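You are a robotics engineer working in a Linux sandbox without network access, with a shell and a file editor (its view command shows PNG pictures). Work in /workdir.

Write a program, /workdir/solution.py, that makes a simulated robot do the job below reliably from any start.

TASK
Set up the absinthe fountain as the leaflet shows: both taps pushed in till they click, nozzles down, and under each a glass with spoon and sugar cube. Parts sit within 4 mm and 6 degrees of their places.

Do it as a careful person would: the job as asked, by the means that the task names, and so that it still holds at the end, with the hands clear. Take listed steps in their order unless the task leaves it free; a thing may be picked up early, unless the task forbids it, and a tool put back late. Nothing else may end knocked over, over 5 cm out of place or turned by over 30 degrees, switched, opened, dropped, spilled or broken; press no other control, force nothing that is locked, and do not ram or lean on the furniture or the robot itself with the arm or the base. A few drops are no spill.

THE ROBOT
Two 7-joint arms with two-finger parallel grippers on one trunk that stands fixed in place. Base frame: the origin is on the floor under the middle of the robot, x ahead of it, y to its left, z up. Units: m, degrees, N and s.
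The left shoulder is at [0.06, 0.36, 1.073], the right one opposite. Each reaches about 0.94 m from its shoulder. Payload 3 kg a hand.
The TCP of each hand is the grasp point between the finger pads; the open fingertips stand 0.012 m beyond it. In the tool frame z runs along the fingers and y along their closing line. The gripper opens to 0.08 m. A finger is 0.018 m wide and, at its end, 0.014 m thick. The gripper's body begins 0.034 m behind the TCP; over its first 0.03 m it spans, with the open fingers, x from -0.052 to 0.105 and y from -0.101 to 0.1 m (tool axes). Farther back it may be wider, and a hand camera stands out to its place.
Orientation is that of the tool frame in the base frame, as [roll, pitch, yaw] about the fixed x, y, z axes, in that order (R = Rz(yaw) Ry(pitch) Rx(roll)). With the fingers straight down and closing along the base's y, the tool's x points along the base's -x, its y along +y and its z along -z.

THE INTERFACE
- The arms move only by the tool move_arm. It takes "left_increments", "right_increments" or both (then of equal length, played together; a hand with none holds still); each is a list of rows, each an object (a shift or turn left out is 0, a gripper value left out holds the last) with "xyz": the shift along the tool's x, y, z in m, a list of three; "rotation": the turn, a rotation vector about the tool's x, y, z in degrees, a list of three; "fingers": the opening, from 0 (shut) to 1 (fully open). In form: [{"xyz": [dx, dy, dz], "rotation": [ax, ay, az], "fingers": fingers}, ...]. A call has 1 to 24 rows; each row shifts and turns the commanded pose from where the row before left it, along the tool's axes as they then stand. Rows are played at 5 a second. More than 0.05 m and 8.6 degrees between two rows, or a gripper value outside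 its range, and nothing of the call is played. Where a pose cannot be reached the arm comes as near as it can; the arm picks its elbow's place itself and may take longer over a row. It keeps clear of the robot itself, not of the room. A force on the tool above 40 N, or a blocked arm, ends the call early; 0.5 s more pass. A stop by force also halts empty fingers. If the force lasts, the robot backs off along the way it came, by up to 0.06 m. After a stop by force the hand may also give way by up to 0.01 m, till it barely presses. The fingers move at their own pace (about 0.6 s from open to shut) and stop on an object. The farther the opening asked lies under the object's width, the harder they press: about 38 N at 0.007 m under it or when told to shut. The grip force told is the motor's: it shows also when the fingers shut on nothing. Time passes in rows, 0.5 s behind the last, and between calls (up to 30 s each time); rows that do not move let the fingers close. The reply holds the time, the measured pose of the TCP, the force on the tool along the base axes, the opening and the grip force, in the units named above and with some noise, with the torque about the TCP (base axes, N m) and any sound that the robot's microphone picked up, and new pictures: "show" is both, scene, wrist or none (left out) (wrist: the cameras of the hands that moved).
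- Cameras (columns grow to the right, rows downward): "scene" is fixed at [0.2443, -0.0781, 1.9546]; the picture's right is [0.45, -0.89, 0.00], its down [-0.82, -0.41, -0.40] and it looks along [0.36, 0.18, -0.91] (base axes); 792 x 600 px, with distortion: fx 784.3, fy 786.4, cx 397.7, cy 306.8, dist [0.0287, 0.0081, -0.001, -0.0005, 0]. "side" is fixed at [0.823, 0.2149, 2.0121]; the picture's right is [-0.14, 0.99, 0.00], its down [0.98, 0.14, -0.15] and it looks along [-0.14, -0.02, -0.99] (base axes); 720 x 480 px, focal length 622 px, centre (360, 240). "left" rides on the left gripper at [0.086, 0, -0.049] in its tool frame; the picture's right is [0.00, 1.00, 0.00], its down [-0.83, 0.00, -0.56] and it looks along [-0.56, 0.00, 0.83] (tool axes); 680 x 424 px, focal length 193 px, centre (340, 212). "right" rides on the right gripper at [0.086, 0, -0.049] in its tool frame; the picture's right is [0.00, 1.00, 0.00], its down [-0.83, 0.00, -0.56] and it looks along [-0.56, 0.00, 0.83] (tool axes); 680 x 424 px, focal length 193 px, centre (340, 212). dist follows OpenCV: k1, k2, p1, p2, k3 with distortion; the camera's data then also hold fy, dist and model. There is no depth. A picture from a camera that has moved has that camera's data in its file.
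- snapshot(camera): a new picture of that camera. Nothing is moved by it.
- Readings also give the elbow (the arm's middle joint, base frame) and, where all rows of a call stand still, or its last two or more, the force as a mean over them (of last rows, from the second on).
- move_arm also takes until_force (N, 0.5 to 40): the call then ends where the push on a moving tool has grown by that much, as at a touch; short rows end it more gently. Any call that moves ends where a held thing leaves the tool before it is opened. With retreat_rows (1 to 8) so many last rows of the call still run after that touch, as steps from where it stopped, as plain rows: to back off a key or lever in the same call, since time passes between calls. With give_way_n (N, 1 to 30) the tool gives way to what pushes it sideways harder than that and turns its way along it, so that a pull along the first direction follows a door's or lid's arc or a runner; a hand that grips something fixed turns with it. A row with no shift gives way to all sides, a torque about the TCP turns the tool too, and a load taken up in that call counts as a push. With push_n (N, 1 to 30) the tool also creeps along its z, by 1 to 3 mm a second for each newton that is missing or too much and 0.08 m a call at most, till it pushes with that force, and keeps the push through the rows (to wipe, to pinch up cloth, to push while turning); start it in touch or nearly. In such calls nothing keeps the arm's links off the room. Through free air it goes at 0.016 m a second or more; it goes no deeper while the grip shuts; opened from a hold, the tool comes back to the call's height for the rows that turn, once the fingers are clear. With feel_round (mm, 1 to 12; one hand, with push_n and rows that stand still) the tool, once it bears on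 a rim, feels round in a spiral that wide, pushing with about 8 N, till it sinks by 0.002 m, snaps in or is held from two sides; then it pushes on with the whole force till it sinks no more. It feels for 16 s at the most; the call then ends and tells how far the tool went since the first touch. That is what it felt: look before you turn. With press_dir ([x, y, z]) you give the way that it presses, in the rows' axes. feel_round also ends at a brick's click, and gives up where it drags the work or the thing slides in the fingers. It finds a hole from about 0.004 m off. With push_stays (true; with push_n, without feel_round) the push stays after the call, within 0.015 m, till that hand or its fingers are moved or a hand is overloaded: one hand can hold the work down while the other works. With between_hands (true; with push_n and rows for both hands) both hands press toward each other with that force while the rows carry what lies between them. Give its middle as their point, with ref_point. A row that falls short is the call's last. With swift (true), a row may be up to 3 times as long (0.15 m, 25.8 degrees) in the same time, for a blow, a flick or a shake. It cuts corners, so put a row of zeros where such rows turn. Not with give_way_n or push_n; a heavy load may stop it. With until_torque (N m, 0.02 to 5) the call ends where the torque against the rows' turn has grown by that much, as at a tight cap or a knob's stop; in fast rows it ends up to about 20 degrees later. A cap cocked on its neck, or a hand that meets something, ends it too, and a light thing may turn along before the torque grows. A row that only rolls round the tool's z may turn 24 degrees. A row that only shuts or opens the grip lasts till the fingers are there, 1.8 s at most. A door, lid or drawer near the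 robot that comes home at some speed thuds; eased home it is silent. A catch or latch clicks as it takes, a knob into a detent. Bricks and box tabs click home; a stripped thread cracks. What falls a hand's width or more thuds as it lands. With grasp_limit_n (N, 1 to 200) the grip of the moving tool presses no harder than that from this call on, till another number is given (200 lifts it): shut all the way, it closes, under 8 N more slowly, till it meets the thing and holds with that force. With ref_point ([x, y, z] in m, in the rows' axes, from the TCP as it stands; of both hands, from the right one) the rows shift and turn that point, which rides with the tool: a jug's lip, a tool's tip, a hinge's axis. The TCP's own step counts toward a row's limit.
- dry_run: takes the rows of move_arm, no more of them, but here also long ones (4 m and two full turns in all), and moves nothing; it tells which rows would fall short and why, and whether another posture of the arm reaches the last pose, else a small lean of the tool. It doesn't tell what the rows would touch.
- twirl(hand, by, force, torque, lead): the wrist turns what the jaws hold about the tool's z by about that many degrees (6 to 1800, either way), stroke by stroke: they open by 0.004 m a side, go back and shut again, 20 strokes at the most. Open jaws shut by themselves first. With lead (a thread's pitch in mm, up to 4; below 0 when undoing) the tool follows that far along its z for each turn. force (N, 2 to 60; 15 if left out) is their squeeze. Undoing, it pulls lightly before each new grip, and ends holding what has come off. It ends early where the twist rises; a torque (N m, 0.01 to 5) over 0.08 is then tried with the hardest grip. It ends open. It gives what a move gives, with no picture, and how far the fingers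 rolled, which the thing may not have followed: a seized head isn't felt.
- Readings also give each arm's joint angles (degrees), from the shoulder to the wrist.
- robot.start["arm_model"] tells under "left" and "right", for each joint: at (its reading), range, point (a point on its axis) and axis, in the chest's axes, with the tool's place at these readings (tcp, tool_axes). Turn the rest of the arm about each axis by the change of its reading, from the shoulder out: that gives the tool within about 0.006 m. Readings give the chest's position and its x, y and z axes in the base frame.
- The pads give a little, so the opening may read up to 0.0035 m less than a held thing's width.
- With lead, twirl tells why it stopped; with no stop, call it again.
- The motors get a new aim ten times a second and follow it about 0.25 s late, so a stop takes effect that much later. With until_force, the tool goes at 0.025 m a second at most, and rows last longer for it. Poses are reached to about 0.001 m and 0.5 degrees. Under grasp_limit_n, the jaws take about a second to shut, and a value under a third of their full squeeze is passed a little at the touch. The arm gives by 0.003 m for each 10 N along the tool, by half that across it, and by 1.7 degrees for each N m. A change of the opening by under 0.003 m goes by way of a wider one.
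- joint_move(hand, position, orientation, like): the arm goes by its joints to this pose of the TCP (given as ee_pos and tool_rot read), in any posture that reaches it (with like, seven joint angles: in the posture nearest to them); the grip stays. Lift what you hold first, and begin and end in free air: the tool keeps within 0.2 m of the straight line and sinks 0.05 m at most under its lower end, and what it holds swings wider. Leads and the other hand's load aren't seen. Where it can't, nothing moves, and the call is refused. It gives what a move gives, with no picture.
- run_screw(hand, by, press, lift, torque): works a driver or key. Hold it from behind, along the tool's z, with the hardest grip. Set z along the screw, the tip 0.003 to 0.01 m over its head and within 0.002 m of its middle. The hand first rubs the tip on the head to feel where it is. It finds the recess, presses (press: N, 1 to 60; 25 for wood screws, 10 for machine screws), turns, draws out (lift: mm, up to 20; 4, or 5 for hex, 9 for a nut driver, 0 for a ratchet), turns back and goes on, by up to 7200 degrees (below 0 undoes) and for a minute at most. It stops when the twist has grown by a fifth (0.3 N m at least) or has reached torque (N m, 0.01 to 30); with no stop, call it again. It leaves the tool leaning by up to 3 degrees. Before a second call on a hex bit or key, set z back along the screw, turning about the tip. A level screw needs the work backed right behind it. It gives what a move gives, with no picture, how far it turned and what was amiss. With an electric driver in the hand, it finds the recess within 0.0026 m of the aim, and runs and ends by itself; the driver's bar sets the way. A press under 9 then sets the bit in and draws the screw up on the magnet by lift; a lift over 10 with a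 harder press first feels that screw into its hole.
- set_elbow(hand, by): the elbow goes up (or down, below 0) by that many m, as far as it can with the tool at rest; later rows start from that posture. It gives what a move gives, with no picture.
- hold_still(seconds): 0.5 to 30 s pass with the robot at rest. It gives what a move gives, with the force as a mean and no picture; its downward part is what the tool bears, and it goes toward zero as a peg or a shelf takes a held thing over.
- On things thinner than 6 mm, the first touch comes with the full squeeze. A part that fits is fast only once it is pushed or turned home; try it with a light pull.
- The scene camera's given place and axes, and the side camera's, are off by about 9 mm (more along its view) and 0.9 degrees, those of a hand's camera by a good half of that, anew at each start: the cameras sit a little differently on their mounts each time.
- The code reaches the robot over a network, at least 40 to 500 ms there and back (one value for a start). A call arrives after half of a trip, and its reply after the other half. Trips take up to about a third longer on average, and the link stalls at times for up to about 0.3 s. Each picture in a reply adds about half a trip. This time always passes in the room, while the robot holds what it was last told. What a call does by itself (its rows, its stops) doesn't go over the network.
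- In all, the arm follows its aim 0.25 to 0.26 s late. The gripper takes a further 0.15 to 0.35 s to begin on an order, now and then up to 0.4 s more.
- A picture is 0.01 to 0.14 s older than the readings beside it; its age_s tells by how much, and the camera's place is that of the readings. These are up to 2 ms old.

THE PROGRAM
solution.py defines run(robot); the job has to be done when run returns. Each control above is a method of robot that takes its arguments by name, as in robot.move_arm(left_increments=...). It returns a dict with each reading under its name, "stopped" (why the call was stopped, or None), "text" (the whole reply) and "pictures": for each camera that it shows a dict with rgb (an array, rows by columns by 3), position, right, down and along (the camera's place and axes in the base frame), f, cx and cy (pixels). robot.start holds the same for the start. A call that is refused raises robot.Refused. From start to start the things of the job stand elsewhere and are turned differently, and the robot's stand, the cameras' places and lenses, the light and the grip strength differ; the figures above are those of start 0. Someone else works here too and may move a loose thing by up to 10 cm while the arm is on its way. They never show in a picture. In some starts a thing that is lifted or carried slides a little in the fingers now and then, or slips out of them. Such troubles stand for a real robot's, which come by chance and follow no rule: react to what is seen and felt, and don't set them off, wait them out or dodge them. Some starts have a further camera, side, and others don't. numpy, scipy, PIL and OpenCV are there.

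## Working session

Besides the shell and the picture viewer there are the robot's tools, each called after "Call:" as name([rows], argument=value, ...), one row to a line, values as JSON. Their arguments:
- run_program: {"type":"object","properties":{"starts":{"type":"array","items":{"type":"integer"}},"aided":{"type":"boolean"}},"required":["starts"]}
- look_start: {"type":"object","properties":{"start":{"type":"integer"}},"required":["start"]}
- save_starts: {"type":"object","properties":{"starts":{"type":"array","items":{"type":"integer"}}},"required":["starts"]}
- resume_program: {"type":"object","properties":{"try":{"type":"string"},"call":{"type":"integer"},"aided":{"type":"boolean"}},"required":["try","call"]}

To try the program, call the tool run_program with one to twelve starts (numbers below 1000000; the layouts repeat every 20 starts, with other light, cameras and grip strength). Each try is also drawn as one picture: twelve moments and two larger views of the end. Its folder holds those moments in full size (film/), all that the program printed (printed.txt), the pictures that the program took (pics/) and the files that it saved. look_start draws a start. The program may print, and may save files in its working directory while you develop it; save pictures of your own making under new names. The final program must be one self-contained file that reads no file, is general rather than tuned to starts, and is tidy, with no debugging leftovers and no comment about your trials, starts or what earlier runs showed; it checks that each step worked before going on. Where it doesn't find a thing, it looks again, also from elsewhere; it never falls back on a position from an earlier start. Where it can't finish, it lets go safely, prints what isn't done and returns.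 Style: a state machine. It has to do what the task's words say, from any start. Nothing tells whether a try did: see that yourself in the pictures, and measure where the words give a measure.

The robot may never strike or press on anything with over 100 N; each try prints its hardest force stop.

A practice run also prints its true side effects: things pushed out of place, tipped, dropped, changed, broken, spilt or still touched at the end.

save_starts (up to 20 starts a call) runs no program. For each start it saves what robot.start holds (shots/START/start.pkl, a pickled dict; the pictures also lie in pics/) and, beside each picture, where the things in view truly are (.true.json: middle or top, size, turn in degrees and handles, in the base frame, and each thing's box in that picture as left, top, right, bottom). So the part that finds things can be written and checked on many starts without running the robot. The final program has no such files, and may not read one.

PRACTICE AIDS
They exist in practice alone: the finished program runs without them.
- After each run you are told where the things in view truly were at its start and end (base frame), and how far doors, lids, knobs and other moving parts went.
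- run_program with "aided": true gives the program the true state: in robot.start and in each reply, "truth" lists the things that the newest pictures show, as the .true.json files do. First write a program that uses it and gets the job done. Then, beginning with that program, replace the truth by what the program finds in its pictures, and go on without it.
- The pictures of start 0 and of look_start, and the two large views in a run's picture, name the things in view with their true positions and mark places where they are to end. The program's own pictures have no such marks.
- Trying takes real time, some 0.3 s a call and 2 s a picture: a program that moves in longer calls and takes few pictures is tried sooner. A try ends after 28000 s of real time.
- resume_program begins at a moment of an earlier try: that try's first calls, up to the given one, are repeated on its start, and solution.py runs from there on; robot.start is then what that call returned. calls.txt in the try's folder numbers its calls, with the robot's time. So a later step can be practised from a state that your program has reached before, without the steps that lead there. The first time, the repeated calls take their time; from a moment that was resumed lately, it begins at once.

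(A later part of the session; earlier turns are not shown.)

```bash
cd /workdir; wc -l src/*.py; cat src/h_job.py
```

```text
   110 src/a_head.py
   276 src/b_parts.py
   252 src/c_vision.py
   133 src/d_survey.py
   168 src/d_tfind.py
   223 src/e_arm.py
   356 src/f_plan.py
   267 src/f_steps.py
   152 src/g_hand.py
   454 src/h_job.py
  2391 total
# ---------------------------------------------------------------- the job

SURVEY = {
    "left": [((0.55, 0.30, 1.05), 0, 0), ((0.62, 0.33, 1.00), -40, 15), ((0.66, 0.12, 0.98), -20, -10),
             ((0.72, 0.15, 1.00), 80, 0), ((0.76, 0.22, 0.98), 0, 25), ((0.80, 0.34, 1.00), 30, 0),
             ((0.66, 0.36, 1.00), 55, 10)],
    "right": [((0.55, -0.20, 1.05), 0, 0), ((0.62, -0.25, 1.00), 40, 15), ((0.68, 0.00, 0.98), 20, -10),
              ((0.72, -0.05, 1.00), -80, 0), ((0.76, -0.08, 0.98), 0, 25), ((0.82, -0.20, 0.98), -20, 0),
              ((0.66, -0.26, 0.96), -30, 0)]}
PARK = {"left": tool_pose((0.42, 0.33, 1.08)), "right": tool_pose((0.42, -0.35, 1.08))}
INVENTORY = [BASE, TAP_BLOCK, DISH, GLOBE, STEM, BASKET, GLASS, GLASS, TAP, TAP,
             SPOON, SPOON, SPOON_REST, LID, CUBE, CUBE]
FIXTURES = (TAP_BLOCK, DISH, SPOON_REST)
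SQUEEZE = {GLASS: 20, CUBE: 20}                            # N; the others take the full grip
SEATING_FORCE = {BASE: 12, SPOON: 2, CUBE: 2}              # N; 4 for the others
CLICK_FORCE = 7
TOPS = {GLASS: (16,), LID: (17, 26), TAP: (16, 26),        # mm; heights on which they may land
        SPOON: (18, 26, 115), CUBE: (17, 26, 117)}
BLOCKED_AT = {STEM: 8, GLOBE: 7, BASKET: 8, LID: 4}        # mm short of its place at which a part has not gone in
FEELERS = [(0, 0), (0, 1), (1, 0), (-1, 0), (0, -1), (1, 1), (-1, 1), (-1, -1), (1, -1),
           (0, 2), (2, 0), (-2, 0), (0, -2)]
GOOD_FIT = {GLOBE: (2.3, 1.4), CUBE: (2.3, 5), TAP: (6, 3.6)}      # mm and degrees; (2.3, 3.6) for the others
WORST_FIT = 1.65                                           # times that is the limit of the task
MOST_SETBACKS, MOST_MOVES, MOST_INSPECTIONS = 14, 45, 3

State = Enum("State", "SURVEY FIND PLAN_NEXT APPROACH LOOK SEARCH GRIP CARRY AIM SEAT PUSH_HOME RELEASE CHECK "
                      "RECOVER INSPECT FINISH DONE")


def misfit(part, frame):
    """How far a part is from a pose, in multiples of a good fit."""
    return max(np.divide(gap(part.frame, frame), GOOD_FIT.get(part.kind, (2.3, 3.6))) / (MM, 1))


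class Job:
    """The state machine. Each state is the method of its name, which gives the next state."""

    def __init__(self, robot):
        readings = dict(robot.start)
        self.hands = {name: Hand(robot, name, readings) for name in HANDS}
        self.steps, self.parts, self.views = leaflet_steps(), [], []
        self.rest, self.room, self.planner = {}, None, None
        self.plan, self.trail, self.gripped_view, self.parting_views = None, [], None, []
        self.sought, self.askew, self.vouched = [], [], None
        self.surveys = self.moves = self.setbacks = self.inspections = 0

    def run(self):
        state = State.SURVEY
        while state is not State.DONE:
            try:
                state = getattr(self, state.name.lower())()
            except (Setback, self.hands["left"].robot.Refused) as setback:
                print(f"Setback in {state.name}: {setback}.")
                self.setbacks += 1
                if state is State.FINISH:
                    state = State.DONE
                else:
                    state = State.RECOVER if self.plan and self.setbacks <= MOST_SETBACKS else State.FINISH
        undone = [step.name for step in self.steps if not step.part or step in self.askew]
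        print(f"Not done: {', '.join(undone)}." if undone else "The fountain is set up.")

    # ------------------------------------------------------------ helpers

    @property
    def hand(self):
        return self.hands[self.plan.hand]

    def others(self, part):
        return [other for other in self.parts if other is not part]

    def obstacles(self, hand):
        other, = (other for other in self.hands.values() if other is not hand)
        return Obstacles(self.room, self.others(hand.load), other.balls())

    def travel(self, hand, posture):
        """Take an empty hand to a posture, with the other one out of the way."""
        for other in self.hands.values():
            if other is not hand:
                self.park(other)
        self.go(hand, posture)

    def go(self, hand, posture):
        path = hand.arm.joint_path(hand.joints, posture, hand_balls(hand.width), self.obstacles(hand))
        if path is None:
            raise Setback(f"no free way for the {hand.name} arm")
        for joints in path:
            hand.take_posture(joints)

    def park(self, hand):
        if gap(hand.tool, PARK[hand.name])[0] > 0.04:
            self.go(hand, self.rest[hand.name])

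    def look_at(self, point, count):
        """Pictures of a point from several sides."""
        views = []
        for name, posture in viewpoints(self.planner, point, count):
            self.travel(self.hands[name], posture)
            views.append(self.hands[name].look())
        return views

    def look_round(self, part, count):
        """A picture from where the hand is, and some from those poses nearby that show most of a part."""
        hand, start = self.hand, self.hand.tool
        views = [hand.look()]
        for tool in vantages(hand, views[0], part, self.obstacles(hand))[:count]:
            hand.move(tool, stride=0.012)
            views.append(hand.look())
            hand.move(start, stride=0.012)
        return views

    def measure(self, part, views, shift, turn):
        """Correct the pose of a part by the views; tells whether they show it there."""
        kind, others = part.kind, self.others(part)
        mounted = not part.toppled and part.position[2] > self.room.table + (0.1 if kind is TAP else 0.01)
        freedom = level_moves(kind, part.frame, shift, turn)
        if mounted and kind is STEM:                        # its key sets its turn
            freedom = freedom[:2]
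        if mounted and kind is TAP:                         # it can only roll in its socket
            freedom[2] = np.r_[0, 0, 0, 12 * part.frame[:3, 0]]
        frame, match = fit(kind, part.frame, views, others, freedom)
        if mounted and kind is GLASS and not part.placed:   # its foot may have caught on the ring
            tilted, tilted_match = fit(kind, part.frame, views, others, all_moves(kind, part.frame, shift, 5))
            if tilted_match > match + 0.05:
                frame, match = tilted, tilted_match
        if match > kind.plausible:
            part.frame = frame
        return match > kind.plausible

    def verify(self, part, frame, views, limit):
        """The misfit of a part at a pose, after a second look if it seems over the limit; None if it is not there."""
        if self.measure(part, views, 4, 6) and misfit(part, frame) < limit:
            return misfit(part, frame)
        part.frame = frame
        return misfit(part, frame) if self.measure(part, views + self.look_at(part.position, 3), 7, 12) else None

    def relocate(self, part, views, low, high):
        """Look for a part anywhere between two corners; the base takes along what stands on it."""
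        load = [other for other in self.parts if other is part or part.placed and other.placed]
        rest = [other for other in self.parts if other not in load and other not in self.sought]
        found = best_part(part.kind, views, rest, self.room.table, low, high, fallen=True, tops=TOPS.get(part.kind, ()))
        if found:
            change = found.frame @ inverse(part.frame)
            for other in load:
                other.frame = change @ other.frame
        return bool(found)

    def reopen(self, part):
        """Count the step of a part, and all that rest on it, as not done; gives their parts."""
        freed = []
        for step in self.steps:
            if step.part and (step.part is part or step.host and not step.host.part):
                freed.append(step.part)
                step.part.placed, step.part = False, None
        return freed

    def take_hold(self, tool):
        """Shut the fingers at about the tool pose of the planned grasp."""
        hand, part = self.hand, self.plan.part
        hand.set_fingers(0, grasp_limit_n=SQUEEZE.get(part.kind, 200))
        self.check_grip()
        missed = inverse(hand.tool) @ tool
        tilt = Rotation.from_matrix(missed[:3, :3]).as_rotvec(degrees=True)[1]
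        hand.load, hand.held = part, pose(missed[:3, 3] * (1, 0, 1), (0, tilt, 0)) @ inverse(self.plan.grasp.frame)

    def holds(self):
        grasp = self.plan.grasp
        return -grasp.give < self.hand.width - grasp.width < 3 * MM

    def check_grip(self):
        if not self.holds():
            raise Setback(f"the {self.plan.part.kind.name} is not in the fingers")

    def follow_slide(self, views):
        """Allow for how the held part has slid since it was gripped. A cube is checked once it lies."""
        self.check_grip()
        if self.plan.part.kind is not CUBE and not self.plan.grasp.swings:
            self.hand.held = held_pose(self.gripped_view, views)

    def aimed(self, shift=(0, 0, 0)):
        """The tool's pose at which the held part is at its target, shifted."""
        return self.hand.bearing(shifted(self.plan.target, shift))

    def lower(self, tool):
        """Lower the held part until it bears; gives how far the tool stays above a pose."""
        hand, kind = self.hand, self.plan.part.kind
        hand.feel(raised(tool, -5 * MM), SEATING_FORCE.get(kind, 4), MM if kind in (SPOON, CUBE) else 1.5 * MM)
        return hand.tool[2, 3] - tool[2, 3]

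    def press(self, tool):
        """Push the held tap along its axis to a little beyond a pose; tells whether it clicked."""
        self.hand.sounds.clear()
        self.hand.feel(shifted(tool, 9 * MM * self.plan.target[:3, 0]), CLICK_FORCE, MM)
        self.check_grip()
        return any("snap" in sound or "click" in sound for sound in self.hand.sounds)

    def let_go(self):
        """Open the fingers and draw back. A white cube on a bright spoon shows best while the hand still shades it."""
        hand = self.hand
        hand.load = None
        hand.set_fingers(self.plan.grasp.release)
        self.parting_views = [hand.look()] if self.plan.part.kind is CUBE else []
        hand.move(*way_out(hand.tool)[1:], stride=0.01)

    def put_back(self):
        """Carry the held part back along its way, and set it down where it came from."""
        hand, origin, hover, path = self.hand, self.plan.origin, self.plan.lifted, dense(self.trail)
        nearest = int(np.argmin(np.linalg.norm(path[:, :3, 3] - (hand.tool @ hand.held)[:3, 3], axis=1)))
        back = [frame for frame in path[:nearest + 1][::-1] if gap(frame, origin)[0] > gap(hover, origin)[0]]
        hand.move(*map(hand.bearing, back + [hover]), stride=0.018)
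        self.follow_slide([hand.look()])
        hand.settle(hand.bearing(hover))
        self.lower(hand.bearing(origin))
        self.plan.part.frame = origin
        self.let_go()

    # ------------------------------------------------------------ states

    def survey(self):
        """Take pictures all over the table, calibrate the cameras by them and measure the room."""
        for name in reversed(HANDS):
            self.hands[name].move(PARK[name], stride=0.04)
            self.rest.setdefault(name, self.hands[name].joints)
        shift = np.array([-0.02, 0.025 * (-1) ** self.surveys, 0.01]) * min(self.surveys, 1)
        for name, hand in self.hands.items():
            for position, azimuth, lean in SURVEY[name]:
                hand.move(tool_pose(position + shift, azimuth, lean), stride=0.04)
                self.views.append(hand.look())
            hand.take_posture(self.rest[name])
        self.surveys += 1
        self.views = self.views[-20:]
        corrections, cloud = calibrate(self.views)
        for name, hand in self.hands.items():
            hand.correction = corrections[name]
        self.room = measure_room(self.views, cloud)
        return State.FIND

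    def find(self):
        self.parts, missing = [], []
        for kind in INVENTORY:
            part = (kind is SPOON_REST and rest_under_spoons(self.views, self.parts, self.room.table)
                    or best_part(kind, self.views, self.parts, self.room.table, *self.room.corners()))
            if part:
                self.parts.append(part)
            elif kind not in FIXTURES or self.surveys == 1:
                missing.append(kind.name)
        if missing:
            print(f"Not found: {', '.join(missing)}.")
            return State.SURVEY if self.surveys < 3 else State.FINISH
        self.views = []
        self.planner = Planner({name: hand.arm for name, hand in self.hands.items()},
                               {name: hand.balls() for name, hand in self.hands.items()},
                               self.room, self.parts, self.steps)
        return State.PLAN_NEXT

    def plan_next(self):
        if self.sought:
            return State.SEARCH
        first, base = self.steps[0], self.planner.base
        if not self.steps[1].part:
            base.placed = self.planner.base_stands_well()
            first.part = base if base.placed else None
        if not self.planner.due():
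            return State.INSPECT
        self.moves += 1
        plan = self.planner.next_move() if self.moves <= MOST_MOVES else None
        if not plan:
            print(f"No way found to set the {self.planner.due()[0].name}.")
            return State.FINISH
        self.plan = plan
        return State.APPROACH

    def approach(self):
        self.hand.set_fingers(self.plan.grasp.opening)
        self.travel(self.hand, self.plan.posture)
        self.hand.settle(raised(self.plan.grasp.tool(self.plan.part), LOOK_HEIGHT), MM)
        return State.LOOK

    def look(self):
        part = self.plan.part
        if self.measure(part, self.look_round(part, 1), 5, 10):
            return State.GRIP
        print(f"The {part.kind.name} is no longer where it was.")
        self.sought.append(part)
        return State.SEARCH

    def search(self):
        """Look for a part round where it was, and then all over the table."""
        part, (low, high) = self.sought[0], self.room.corners()
        point = np.r_[part.position[:2], self.room.table]
        views = self.look_at(point, 3)
        near = [other for other in self.parts if (other.kind is BASE or not other.placed) and other not in self.sought
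                and np.linalg.norm(other.position[:2] - point[:2]) < 0.15]
        for other in [other for other in near if not self.measure(other, views, 3, 4)]:
            self.relocate(other, views, other.position[:2] - 0.13, other.position[:2] + 0.13)
        found = False
        if part.placed and part.kind is not BASE:
            found = self.measure(part, self.look_at(part.position, 3), 5, 8)
            self.sought += [] if found else self.reopen(part)[1:]
        if not found and not self.relocate(part, views, point[:2] - 0.15, point[:2] + 0.15):
            rows = low[0] + 0.1, high[0] - 0.12
            for y, x in itertools.product(np.linspace(low[1] + 0.12, high[1] - 0.15, 5), rows):
                views += self.look_at(np.array([x, y, self.room.table]), 1)
            if not self.relocate(part, views, low, high):
                print(f"The {part.kind.name} was not found again.")
                return State.FINISH
        self.vouched = self.sought.pop(0)
        return State.PLAN_NEXT

    def grip(self):
        """Come down on the part and take it. If that fails, it is looked for anew, unless the stack holds it."""
        hand, plan = self.hand, self.plan
        tool, probe = plan.grasp.tool(plan.part), plan.grasp.probe
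        hand.settle(raised(tool, LOOK_HEIGHT - 0.015), MM)
        if not gets_through(hand.arm, hand.joints, plan, self.obstacles(hand).without(plan.part)):
            raise Setback(f"the {hand.name} arm would not get through from the posture that it has taken")
        stacked = np.hypot(*(plan.part.position - self.planner.base.position)[:2]) < 0.02
        self.sought = [] if stacked else [plan.part]
        if not (hand.feel(raised(tool, probe), 4, 0.005) or probe and hand.feel(raised(tool, -probe), 4, MM)):
            hand.settle(raised(tool, -probe))
        elif gap(hand.tool, tool)[0] < (7 if plan.makeshift else 4) * MM:
            hand.move(raised(hand.tool, (0.3 if plan.makeshift else 0.7) * MM))
        else:
            raise Setback(f"the fingers met something on the way to the {plan.part.kind.name}")
        self.take_hold(tool)
        self.sought = []
        plan.origin, plan.lifted = plan.grasp.start(plan.part), plan.grasp.lifted(plan.part)
        self.trail, self.gripped_view = [plan.origin], hand.look()
        return State.CARRY

    def carry(self):
        hand, plan = self.hand, self.plan
        self.trail += [plan.lifted, *plan.route, shifted(plan.target, plan.goal.hover)]
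        hand.move(hand.bearing(self.trail[1]), stride=0.008)
        self.check_grip()
        hand.move(*map(hand.bearing, self.trail[2:]), stride=0.008 if plan.part.kind is BASE else 0.018)
        self.check_grip()
        return State.AIM

    def aim(self):
        """Measure what is to bear the part, and how the part sits in the fingers."""
        plan, step = self.plan, self.plan.goal.step
        if not step or not step.host:
            self.follow_slide([self.hand.look()])
            return State.SEAT
        host, known = step.host.part, step.host.part.frame
        views = self.look_round(host, 2 if step.kind is TAP else 1)
        self.follow_slide(views)
        if not self.measure(host, views, 3, 3) and host is not self.vouched:
            self.sought.append(host)
            raise Setback(f"the {step.host.name} is not seen where it was")
        if step.loose and gap(known, host.frame)[0] < 3 * MM:
            host.frame = known
        plan.goal = step.goal(self.planner.base.frame)
        return State.PUSH_HOME if step.kind is TAP else State.SEAT

    def seat(self):
        """Lower the part into its place; where it does not go in, feel round for the way."""
        hand, plan = self.hand, self.plan
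        limit = BLOCKED_AT.get(plan.part.kind, 8) * MM if plan.goal.step or plan.part.kind is TAP else np.inf
        for x, y in FEELERS:
            shift = np.array([x, y, 0]) * 1.6 * MM
            hand.settle(self.aimed(plan.goal.hover + shift))
            short = self.lower(self.aimed(shift))
            self.check_grip()
            if short < limit:
                return State.RELEASE
            hand.move(raised(hand.tool, 8 * MM), stride=0.004)
            self.follow_slide([hand.look()])
        raise Setback(f"the {plan.part.kind.name} did not go in")

    def push_home(self):
        """Push the tap in until it clicks; where it sticks, try again a little to one side.

        The click locks its roll, so a last look at the socket's mouth makes sure that the nozzle points down.
        """
        hand, axes = self.hand, self.plan.target[:3, :3]
        for y, z in FEELERS:
            shift = axes @ (0, y, z) * 2 * MM
            before = shift - 0.014 * axes[:, 0]
            hand.settle(self.aimed(before), 0.2 * MM)
            self.follow_slide([hand.look()])
            hand.settle(self.aimed(before))
            if self.press(self.aimed(shift)):
                return State.RELEASE
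            hand.move(self.aimed(before), stride=0.002)
        raise Setback("the tap did not click")

    def release(self):
        self.plan.part.frame = self.plan.goal.frame if self.plan.goal.step else self.plan.target
        self.let_go()
        return State.CHECK

    def check(self):
        """See that the part has come to rest in its place; the first tries are judged more strictly."""
        part, step = self.plan.part, self.plan.goal.step
        limit = min(1 + 0.2 * step.tries, WORST_FIT) if step and step.host else np.inf
        off = self.verify(part, part.frame, self.parting_views + self.look_round(part, 1), limit)
        if off is None:
            print(f"The {part.kind.name} is not seen where it was put.")
            self.sought.append(part)
        elif off >= limit and part.kind is not TAP:
            print(f"The {step.name} does not sit true.")
            step.tries += 1
            self.vouched = step.host.part
        elif step:
            step.part, part.placed = part, True
            self.askew += [step] if step.host and off >= WORST_FIT else []
        return State.PLAN_NEXT

    def recover(self):
        """Set down what the hand still holds, or draw it back from what it has lost."""
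        hand, plan = self.hand, self.plan
        self.planner.failed.append((plan.hand, plan.grasp))
        hand.call("hold_still", seconds=1)
        if hand.load and hand.width > plan.grasp.width - plan.grasp.give:
            self.put_back()
        elif hand.load or plan.part.distance(hand.tool[None, :3, 3])[0] < 0.02:
            lost, hand.load = hand.load, None
            hand.set_fingers(hand.width + 0.012 if lost else plan.grasp.opening)
            point = (hand.tool @ hand.held)[:3, 3]
            hand.move(raised(hand.tool @ pose((0, 0, -0.02)), 0.03), stride=0.01)
            if lost and np.linalg.norm(point[:2] - plan.target[:2, 3]) < 0.015:
                return State.RELEASE
            if lost:
                lost.frame = upright((*point[:2], self.room.table))
                self.sought.append(lost)
        return State.PLAN_NEXT

    def inspect(self):
        """Look over what only lies loose, from both sides; what is no longer in its place is done again."""
        self.inspections += 1
        base, limit = self.planner.base.frame, min(1.2 + 0.2 * self.inspections, WORST_FIT)
        cubes = [step.part for step in self.steps if step.kind is CUBE]
        views = [view for cube in cubes for view in self.look_at(cube.position + (0, 0, 0.03), 2)]
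        for step in [step for step in self.steps if step.loose]:
            off = self.verify(step.part, step.goal(base).frame, views, limit)
            if off is None or off >= limit or misfit(step.part, step.ideal(base)) >= WORST_FIT:
                print(f"The {step.name} is no longer in its place.")
                freed = self.reopen(step.part)
                self.sought += freed if off is None else []
                return State.PLAN_NEXT if self.inspections < MOST_INSPECTIONS else State.FINISH
        return State.FINISH

    def finish(self):
        for hand in self.hands.values():
            if hand.load:
                self.put_back()
            if self.planner:
                self.park(hand)
        return State.DONE


def run(robot):
    Job(robot).run()
```

View /workdir/runs/042_start132/film.png

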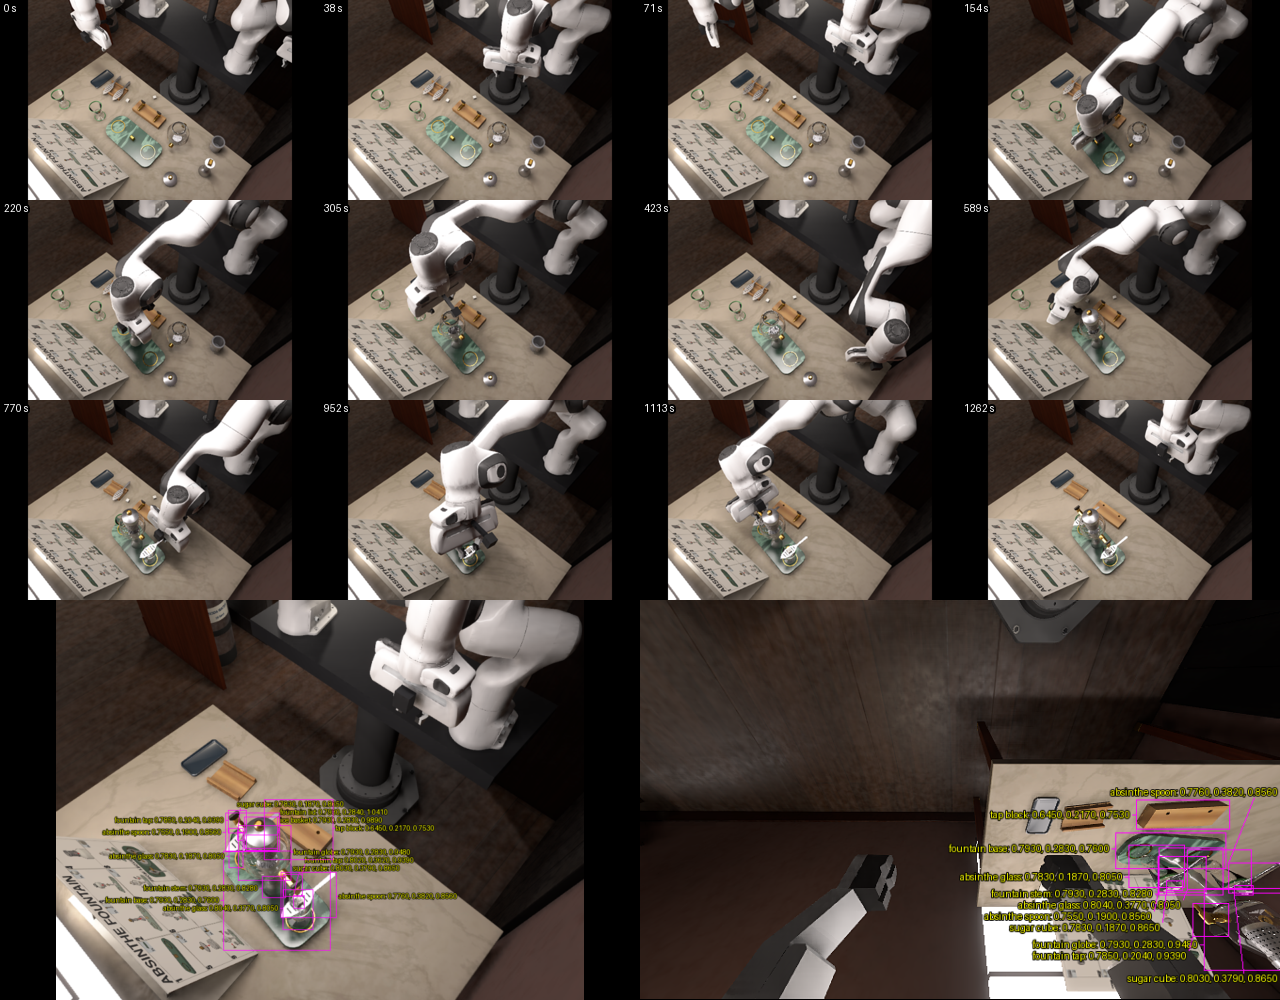

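```bash
cd /workdir; cat /tmp/lst.py; cat dev/s127.py; ls runs/042_start132/film; ls runs/042_start132/pics | grep png | wc -l; grep -n -i -E "snap|click|left the tool|thud|slid" runs/042_start132/calls.txt | cut -c1-300; wc -l runs/042_start132/calls.txt; head -c 1500 runs/042_start132/calls.txt
```

```text
exec(open('/workdir/dev/dv.py').read())
import json
run=sys.argv[1];out=[]
for n in sorted(os.listdir(f'/workdir/runs/{run}/pics'),key=lambda n:int(n.split('_')[0])):
    if n.endswith('.json') and not n.startswith('000'):
        j=json.load(open(f'/workdir/runs/{run}/pics/{n}'))
        f=pose(j['position']);f[:3,:3]=Rotation.from_matrix(np.array([j['right'],j['down'],j['along']]).T).as_matrix()
        t=f@inverse(CAMERA_MOUNT);out.append('%s:%.0f,%.0f,%.0f'%(n[:-5].replace('_left','L').replace('_right','R'),*(t[:3,3]*1e3)))
print(' '.join(out[int(sys.argv[2]):int(sys.argv[3])]))
__name__='x'
exec(open('/workdir/dev/movetest.py').read())
import json
def pic_view(run,name,opening,correction=np.eye(4)):
    j=json.load(open(f'/workdir/runs/{run}/pics/{name}.json'));rgb=cv2.imread(f'/workdir/runs/{run}/pics/{name}.png')[...,::-1].copy()
    f=pose(j['position']);f[:3,:3]=Rotation.from_matrix(np.array([j['right'],j['down'],j['along']]).T).as_matrix()
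    return View(name.split('_')[1],dict(rgb=rgb,f=j['f'],cx=j['cx'],cy=j['cy']),f@inverse(CAMERA_MOUNT),opening,correction)
def survey_run(run):
    c=f'/tmp/sv_{run}.pkl'
    if os.path.exists(c):
        C,R,P=pickle.load(open(c,'rb'));K={k.name:k for k in KIND.values()}
        return C,Room(**R),[Part(K[n],f) for n,f in P]
    names=[n[:-4] for n in sorted(os.listdir(f'/workdir/runs/{run}/pics')) if n.endswith('.png') and not n.startswith('000')][:14]
    V=[pic_view(run,n,.08) for n in names]
    C,cloud=calibrate(V);room=measure_room(V,cloud);P=[]
    for kind in INVENTORY:
        p=(kind is SPOON_REST and rest_under_spoons(V,P,room.table) or best_part(kind,V,P,room.table,*room.corners()))
        if p: P.append(p)
    pickle.dump((C,vars(room),[(p.kind.name,p.frame) for p in P]),open(c,'wb'))
    return C,room,P
def scene(st,run,base,done,extra={}):
    """planner with the first steps done; extra: {(kind, index): frame}"""
    C,room,P=survey_run(run);arms=arms_of(start_of(st))
    parked={h:arms[h].all_balls(np.array([PJ[h]],float),hand_balls(.08))[0] for h in HANDS}
    S=leaflet_steps();pl=Planner(arms,parked,room,P,S);pl.base.frame=upright((base[0],base[1],room.table),base[2])
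    for s in S:
        if s.name in done:
            p=pl.loose(s.kind)[0];p.frame=s.ideal(pl.base.frame);p.placed=True;s.part=p
    return pl
STACK=['base','stem','globe','basket','lid','left glass','right glass']
00_0s.png
01_38s.png
02_71s.png
03_154s.png
04_220s.png
05_305s.png
06_423s.png
07_589s.png
08_770s.png
09_952s.png
10_1113s.png
11_1262s.png
133
611 runs/042_start132/calls.txt
1 2.8 s move_arm
2 5.6 s move_arm
3 7.5 s move_arm
4 8.9 s move_arm
5 11.5 s move_arm
6 12.7 s move_arm
7 15.2 s move_arm
8 16.4 s move_arm
9 20.6 s move_arm
10 21.8 s move_arm
11 25.6 s move_arm
12 26.8 s move_arm
13 29.4 s move_arm
14 30.7 s move_arm
15 33.6 s move_arm
16 35.5 s move_arm
17 38.0 s joint_move
18 40.2 s joint_move
19 43.2 s move_arm
20 45.4 s move_arm
21 48.1 s move_arm
22 49.4 s move_arm
23 52.9 s move_arm
24 54.9 s move_arm
25 59.2 s move_arm
26 60.4 s move_arm
27 64.3 s move_arm
28 65.5 s move_arm
29 67.8 s move_arm
30 69.1 s move_arm
31 71.4 s move_arm
32 72.7 s move_arm
33 74.9 s joint_move
34 77.0 s joint_move
35 108.9 s move_arm
36 111.1 s joint_move
37 113.2 s joint_move
38 115.3 s joint_move
39 116.5 s move_arm
40 118.8 s move_arm
41 120.0 s move_arm
42 122.2 s move_arm
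43 123.8 s move_arm
44 126.8 s move_arm
45 128.0 s move_arm
46 129.3 s move_arm
47 130.6 s move_arm
48 132.3 s move_arm
49 133.9 s move_arm
50 135.2 s move_arm
51 136.9 s move_arm
52 138.9 s move_arm
53 140.1 s move_arm
54 141.7 s move_arm
55 142.9 s move_arm
56 144.1 s move_arm
57 145.3 s move_arm
58 148.3 s move_arm
59 150.5 s move_arm
60 152.7 s move_arm
61 154.0 s move_arm
62 156.2 s move_arm
63 157.6 s move_arm
64 159.8 s move_arm
65 164.1 s move_arm
66 166.2 s joint_move
67 168.2 s joint_move
68 170.3 s joint_move
69 172.4 s joint_move
70 174.5 s joint_move
71 175.8 s move_arm
72 177.1 s move_arm
73 178.4 s move_arm
74 179.6 s move_arm
75 180.8 s move_arm
76 183.0 s move_arm
77 
```

```bash
cd /workdir; python /tmp/lst.py 042_start132 0 200; cat src/b_parts.py
```

```text
005L:550,301,1050 008L:621,330,999 010L:660,120,981 013L:721,150,1000 016L:761,219,980 018L:801,340,1000 021L:661,360,1000 027R:551,-200,1051 029R:621,-250,1000 032R:682,-0,981 035R:721,-49,1000 038R:761,-81,981 041R:821,-201,980 044R:660,-259,961 054L:793,253,834 056L:792,213,834 067L:792,252,774 071L:794,283,789 080L:793,282,829 083L:765,254,830 097L:676,589,937 099L:704,560,937 108L:676,589,878 113L:792,282,927 115L:815,304,949 127L:795,283,949 129L:823,311,949 137L:647,404,931 139L:607,405,930 152L:648,404,871 155L:794,283,1042 157L:766,283,1070 166L:793,283,1066 169L:793,242,1067 174L:557,559,877 176L:585,530,877 182L:544,551,926 185L:600,534,909 190L:452,559,942 197L:588,606,877 199L:617,577,877 208L:588,606,817 218L:576,599,927 220L:498,554,942 224L:631,581,909 228L:591,608,878 230L:618,636,877 240L:590,607,818 245L:793,283,1103 247L:792,323,1104 256L:792,283,1083 258L:821,311,1084 264L:806,501,833 267L:806,541,833 277L:805,502,774 282L:794,283,1073 284L:823,310,1074 293L:794,283,1108 295L:794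,323,1110 304L:817,38,899 306L:816,-3,900 318L:817,38,839 323L:802,380,870 325L:842,379,870 335L:794,403,901 337L:821,374,902 349R:899,-146,900 351R:927,-175,900 364R:899,-146,841 368R:785,185,871 370R:756,213,871 380R:759,167,897 382R:787,139,897 391L:600,-62,822 393L:628,-34,822 402L:599,-63,762 408L:721,386,873 410L:722,359,900 419L:713,389,914 421L:736,412,937 428L:590,3,822 430L:617,31,822 441L:590,3,762 445L:701,195,874 447L:702,167,902 457L:692,196,913 459L:715,174,936 467L:552,166,821 469L:581,138,822 479L:553,166,762 483L:803,380,892 485L:763,381,891 493L:803,378,878 495L:806,404,925 497L:778,376,925 507L:662,76,821 509L:702,76,821 518L:662,75,762 521L:784,186,891 523L:754,157,891 532L:783,187,878 534L:780,154,919 536L:740,154,918 547L:648,166,842 549L:676,194,842 558L:648,167,781 563L:784,182,944 565L:812,182,973 568L:757,182,972 574L:784,190,946 585L:784,190,948 594L:784,190,997 596L:757,218,997 601L:769,186,1126 603L:679,186,1141 608R:694,135,1143 614L:640,266,842 616L:668,294,841 626L:640,267,782 630L:805,383,945 632L:833,383,974 635L:765,382,945 641L:804,377,945 649L:804,371,997 651L:831,343,997 658L:791,372,1074 661L:791,386,1074 664L:772,194,1073 667L:772,179,1074
# ---------------------------------------------------------------- shapes of the parts

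def lathe(profile, x=0.0, sides=40):
    """Corners of a solid turned about a vertical axis, from (radius, height) pairs."""
    angles = np.linspace(0, 2 * np.pi, sides, endpoint=False)
    return np.array([(x + r * np.cos(a), r * np.sin(a), z) for r, z in profile for a in angles])


def spindle(profile, z=0.0, sides=24):
    """The same about a level axis along x, from (radius, x) pairs."""
    return lathe(profile, sides=sides)[:, [2, 1, 0]] + (0, 0, z)


def block(layers, x=0.0, y=0.0, corner=0.0):
    """Corners of a stack of rectangles, from (half length, half width, height) layers."""
    arc = np.linspace(0, np.pi / 2, 9 if corner else 1)
    return np.array([(x + sx * (a - corner + corner * np.cos(t)), y + sy * (b - corner + corner * np.sin(t)), z)
                     for a, b, z in layers for t in arc for sx in (-1, 1) for sy in (-1, 1)])


def slab(half_length, half_width, height, corners):
    """Corners of a slab whose two ends are rounded by different radii."""
    layers = [(half_length, half_width, 0), (half_length, half_width, height)]
    first, second = (block(layers, corner=corner) for corner in corners)
    return np.vstack([first[first[:, 0] < 0], second[second[:, 0] > 0]])


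def plate(outline, thickness):
    """Corners of a flat piece that is symmetric about the x axis."""
    return np.array([(x, side * y, z) for x, y in outline for side in (-1, 1) for z in (0, thickness)])


class Piece:
    """A convex piece with sample points along its edges.

    Its weight says how well those edges show; with none it only hides what is behind it.
    """

    def __init__(self, corners, weight=1.0, hides=True):
        corners = np.unique(corners.round(6), axis=0) * MM
        hull = ConvexHull(corners)
        self.corners, self.hides = corners, hides
        self.planes = np.unique(hull.equations.round(6), axis=0)
        self.middle = corners.mean(0)
        self.reach = np.linalg.norm(corners - self.middle, axis=1).max()
        rows = []
        for face, k in itertools.product(range(len(hull.simplices)), range(3)):
            other = hull.neighbors[face, k]
            normals = hull.equations[[face, other], :3]
            if other < face or normals[0] @ normals[1] > 0.9999 or not weight:
                continue
            start, end = corners[np.delete(hull.simplices[face], k)]
            length = np.linalg.norm(end - start)
            count = int(np.ceil(length / (1.6 * MM)))
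            for share in (np.arange(count) + 0.5) / count:
                rows.append(np.r_[start + share * (end - start), (end - start) / count, normals.ravel(), weight])
        self.samples = np.array(rows).reshape(-1, 13)

    def covers(self, points, eye, margin):
        """Which of the points lie behind this piece, grown by the margin, for an eye."""
        sight = unit(points - eye)
        near = np.linalg.norm(np.cross(sight, self.middle - eye), axis=1) < self.reach + margin
        outside = points[near] @ self.planes[:, :3].T + self.planes[:, 3] - margin
        slope = (eye - points[near]) @ self.planes[:, :3].T
        crossing = -outside / np.where(np.abs(slope) < 1e-9, 1e-9, slope)
        enter = np.where(slope < 0, crossing, 0).max(1, initial=0)
        leave = np.where(slope >= 0, crossing, 1).min(1, initial=1)
        near[near] = enter < leave
        return near


def hoop(radius, z, x=0.0, weight=1.0):
    """Edge samples of a level circle that shows from every side."""
    count = int(2 * np.pi * radius / 1.6)
    points = lathe([(radius, z)], x, count) * MM
    steps = (np.roll(points, -1, 0) - np.roll(points, 1, 0)) / 2
    return np.c_[points, steps, np.tile((0, 0, 1, 0, 0, -1, weight), (count, 1))]


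def bead(radius, z, half_width, half_height, x=0.0, weight=1.0):
    """Edge samples of a level ring with an oval section, which shows only its outline."""
    found = []
    for angle in np.radians(np.arange(0, 360, 30)):
        samples = hoop(radius + half_width * np.cos(angle), z + half_height * np.sin(angle), x, weight)
        outward = unit(np.cross(samples[:, 3:6], (0, 0, 1)))
        for columns, face in ((slice(6, 9), angle - np.pi / 12), (slice(9, 12), angle + np.pi / 12)):
            samples[:, columns] = unit(outward * np.cos(face) / half_width + (0, 0, np.sin(face) / half_height))
        found.append(samples)
    return np.vstack(found)


@dataclass(eq=False)
class Kind:
    """What all parts of one kind share.

    period:  the turn after which it looks the same (0 for a round part)
    guises:  into how many turns that are hard to tell apart the period divides
    stands:  the heights over the table at which its origin may be found
    level:   the height of the level edges by which it is searched for
    convincing: the score from which a find is believed
    plausible:  the match from which it is taken to be where it was expected
    tint:    the colour that it has at its marks
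    falls:   the (tilt, turn about its own axis) pairs at which it may lie after a fall
    bulk:    (x, half length, half width, corner radius, bottom, top) prisms to keep clear of
    """
    name: str
    pieces: list
    period: float
    level: float
    bulk: list
    hoops: list = field(default_factory=list)
    tint: str = ""
    marks: list = field(default_factory=list)
    stands: tuple = (0,)
    guises: int = 1
    convincing: float = 0.24
    plausible: float = 0.17
    falls: list = field(default_factory=list)

    def __post_init__(self):
        self.samples = np.vstack([piece.samples for piece in self.pieces] + self.hoops)
        self.corners = np.vstack([piece.corners for piece in self.pieces] + [ring[::40, :3] for ring in self.hoops])
        self.marks = np.array(self.marks) * MM
        self.middle = (self.corners.min(0) + self.corners.max(0)) / 2
        self.reach = np.linalg.norm(self.corners - self.middle, axis=1).max()

    def resting(self, tilt, turn):
        """Its pose when it lies on the level zero, turned about its own axis and then tilted toward x."""
        frame = pose(turn=(0, tilt, 0)) @ upright((0, 0, 0), turn)
        return raised(frame, -self.lowest(frame))

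    def lowest(self, frame):
        return carry(frame, self.samples[:, :3])[:, 2].min()

    def covers(self, points, eye, margin):
        hidden = np.zeros(len(points), bool)
        for piece in self.pieces:
            if piece.hides:
                hidden[~hidden] = piece.covers(points[~hidden], eye, margin)
        return hidden

    def outline(self, eye):
        """Points, steps along the edge and weights of the edges that an eye sees."""
        points, first, second = self.samples[:, :3], self.samples[:, 6:9], self.samples[:, 9:12]
        faces_first = np.einsum("ij,ij->i", eye - points, first) > 0
        faces_second = np.einsum("ij,ij->i", eye - points, second) > 0
        rim = faces_first != faces_second
        crease = faces_first & faces_second & (np.einsum("ij,ij->i", first, second) < 0.65)
        shown = np.flatnonzero(rim | crease)
        shown = shown[~self.covers(points[shown], eye, -0.3 * MM)]
        return points[shown], self.samples[shown, 3:6], self.samples[shown, 12] * np.where(rim[shown], 1, 0.5)


def prism_distance(points, half_x, half_y, corner, bottom, top):
    dx, dy = np.abs(points[..., 0]) - half_x + corner, np.abs(points[..., 1]) - half_y + corner
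    flat = np.hypot(np.maximum(dx, 0), np.maximum(dy, 0)) + np.minimum(np.maximum(dx, dy), 0) - corner
    dz = np.maximum(bottom - points[..., 2], points[..., 2] - top)
    return np.hypot(np.maximum(flat, 0), np.maximum(dz, 0)) + np.minimum(np.maximum(flat, dz), 0)


def column(radius, bottom, top, x=0.0):
    return x, radius, radius, radius, bottom, top


RING = 97.0         # from the middle of the base to a glass, and to the nozzle above it
SOCKET_HEIGHT = 58.6
SPOON_LEANS = 7.5   # degrees of roll from which a spoon counts as toppled

BASE = Kind(
    "base",
    [Piece(slab(145, 65, 16, (32, 50)), 0.4), Piece(block([(11.5, 7, 16), (11.5, 7, 35), (9, 4.5, 40)]))],
    period=360, guises=2, convincing=0.29, level=16, bulk=[(0, 145, 65, 32, 0, 18), (0, 12, 7, 0, 16, 40)],
    hoops=[hoop(radius, 18, x) for radius in (30.5, 34) for x in (-RING, RING)],
    tint="green", marks=[(x, y, 16) for x in (-120, -45, 45, 120) for y in (-45, 45)])
STEM = Kind(
    "stem",
    [Piece(lathe([(27, 0), (18, 28), (9, 37)])), Piece(lathe([(9, 37), (8.5, 111)])),
     Piece(lathe([(9, 70), (12, 77), (9, 84)])), Piece(lathe([(8.5, 111), (20, 122), (20, 125)])),
     Piece(block([(11, 6.5, 125), (11, 6.5, 142), (9.5, 5, 145)]), 2)],
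    period=180, guises=9, level=125,
    bulk=[column(27, 0, 35), column(12, 35, 112), column(20, 112, 125), (0, 11, 7, 0, 125, 145)],
    tint="brass", marks=[(0, 0, 137)], falls=[(93, 0)])
GLOBE = Kind(
    "globe",
    [Piece(lathe([(26, 0), (21.8, 24.8)]), 0.5),
     Piece(lathe([(21.8, 24.8), (44.8, 37), (50, 46), (50, 86.8), (42.4, 103.2), (27.8, 123)]), 0.4, hides=False),
     Piece(lathe([(29, 125), (29, 135.4)]))]
    + [Piece(spindle([(9, side * 50.8), (9, side * 65.2)], 57), 4) for side in (-1, 1)],
    period=180, guises=9, level=135,
    bulk=[column(26, 0, 26), column(42, 26, 36), column(50, 36, 102), column(41, 102, 115), column(30, 115, 135),
          (0, 66, 9, 0, 48, 66)],
    tint="brass", marks=[(side * 58, 0, SOCKET_HEIGHT) for side in (-1, 1)], falls=[(62, 90), (90, 90)])
BASKET = Kind(
    "basket",
    [Piece(lathe([(19, 0), (24, 7), (24, 65)])), Piece(lathe([(28.5, 65), (28.5, 77)]))],
    period=0, level=77, bulk=[column(24, 0, 65), column(29, 65, 77)], hoops=[hoop(22.5, 77)],
    tint="pale", marks=[(x, y, 40) for x, y in ((-12, 0), (12, 0), (0, -12), (0, 12))], falls=[(86, 0)])
LID = Kind(
    "lid",
    [Piece(lathe([(20, 0), (21, 7)]), 0.5), Piece(lathe([(30, 7), (30, 10), (18, 16), (4, 19)])),
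     Piece(lathe([(4, 19), (4, 26)])), Piece(lathe([(5, 26), (8.5, 29), (8.5, 38), (4.5, 43)]), 2)],
    period=0, level=10, bulk=[column(21, 0, 7), column(30, 7, 14), column(18, 14, 19), column(9, 19, 43)],
    tint="brass", marks=[(0, 0, 34)], falls=[(125, 0)])
GLASS = Kind(
    "glass",
    [Piece(lathe([(14.5, 50), (28.2, 94)]), 0.8), Piece(lathe([(12, 24), (18.7, 31.5), (18.7, 42), (14.5, 50)]), 0.5)],
    period=0, level=96, plausible=0.12,
    bulk=[column(27, 0, 5), column(20, 5, 62), column(25, 62, 80), column(30, 80, 99)],
    hoops=[bead(28.5, 96, 1.8, 2.2), bead(26, 3.5, 1.3, 2)],
    tint="green", marks=lathe([(28.5, 97), (26, 4)], sides=12), falls=[(88, 0), (11, 0)])
SPOON = Kind(
    "spoon",
    [Piece(plate([(46, 0), (28, 12.5), (8, 17.5), (-18, 17), (-40, 4)], 2)),
     Piece(plate([(-28, 4), (-97, 5), (-102, 0)], 2))],
    period=360, level=2, stands=(17, 0), convincing=0.38, plausible=0.22,
    bulk=[(2, 44, 18, 17, 0, 2), (-70, 32, 5, 0, 0, 2)],
    tint="pale", marks=[(x, 0, 2) for x in (-78, -53, -21, -1, 19)],
    falls=[(tilt, 0) for tilt in (-12, -6, 6, 12)] + [(30, turn) for turn in (-90, 90)])
CUBE = Kind(
    "cube", [Piece(block([(7.8, 7.8, 0.4), (7.8, 7.8, 16)]))],
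    period=90, level=16, stands=(0, 4), convincing=0.38, bulk=[(0, 8, 8, 0, 0, 16)], tint="pale", marks=[(0, 0, 12)])
TAP = Kind(
    "tap",
    [Piece(lathe([(7.5, -9), (7.5, 9.25)], sides=24)),
     Piece(block([(2.5, 5, 12), (2.5, 11.5, 20.75), (2.5, 11.5, 29.25)]), 1.5),
     Piece(spindle([(8.5, 8.5), (8.5, 30.5)], sides=6)),
     Piece(spindle([(4.6, 31.5), (4.6, 40.5), (3, 43.5)])),
     Piece(lathe([(3.2, -28.5), (3.2, -10)], sides=24))],
    period=360, level=4, stands=(36,),
    bulk=[column(8, -10, 11), (0, 3, 12, 0, 11, 29), (19, 12.5, 7, 0, -8, 8), (37, 6.5, 5, 0, -5, 5),
          column(4, -30, -10)],
    tint="brass", marks=[(x, 0, 0) for x in (0, 12, 24, 36)] + [(0, 0, -15), (0, 0, -25)],
    falls=[(tilt, turn) for tilt, step in ((30, 60), (56, 30), (82, 30), (120, 30), (147, 45))
           for turn in range(0, 360, step)])
TAP_BLOCK = Kind(
    "tap block", [Piece(block([(85, 32, 0), (85, 32, 26)]))],
    period=180, level=26, convincing=0.37, bulk=[(0, 85, 32, 0, 0, 26)],
    tint="wood", marks=[(x, y, 26) for x in (-75, -20, 20, 75) for y in (-22, 22)])
SPOON_REST = Kind(
    "spoon rest",
    [Piece(block([(55, 40, 0), (55, 40, 4)]))] + [Piece(block([(55, 4, 4), (55, 4, 17)], y=y)) for y in (-34, 34)],
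    period=180, level=17, bulk=[(0, 55, 40, 0, 0, 17)],
    tint="wood", marks=[(x, y, 10) for x in (-8, 8) for y in (-34, -15, 15, 34)])
DISH = Kind(
    "dish", [Piece(block([(62.5, 32.5, 0), (62.5, 32.5, 9)], corner=10), hides=False)],
    period=180, level=9, bulk=[(0, 63, 33, 0, 0, 11)],
    tint="dark", marks=[(x, y, 5) for x in (-45, 0, 45) for y in (-18, 18)])

FINGER = Kind(
    "finger",
    [Piece(block([(9, 7, -9), (9, 7, 12)], y=7), 0),
     Piece(np.vstack([block([(9, 6, -5)], y=9), block([(11, 9, -34)], y=18)]), 0)],
    period=360, level=0, bulk=[])


@dataclass(eq=False)
class Part:
    kind: Kind
    frame: np.ndarray
    placed: bool = False

    @property
    def position(self):
        return self.frame[:3, 3]

    @property
    def toppled(self):
        return tilt_of(self.frame) > 20 or self.kind is SPOON and abs(roll_of(self.frame)) > SPOON_LEANS

    def distance(self, points):
        """How far points are outside its bulk."""
        local = (points - self.position) @ self.frame[:3, :3] / MM
        x, *shapes = np.array(self.kind.bulk, float).T[..., None]
        return prism_distance(local - x[..., None] * (1, 0, 0), *shapes).min(0) * MM
```

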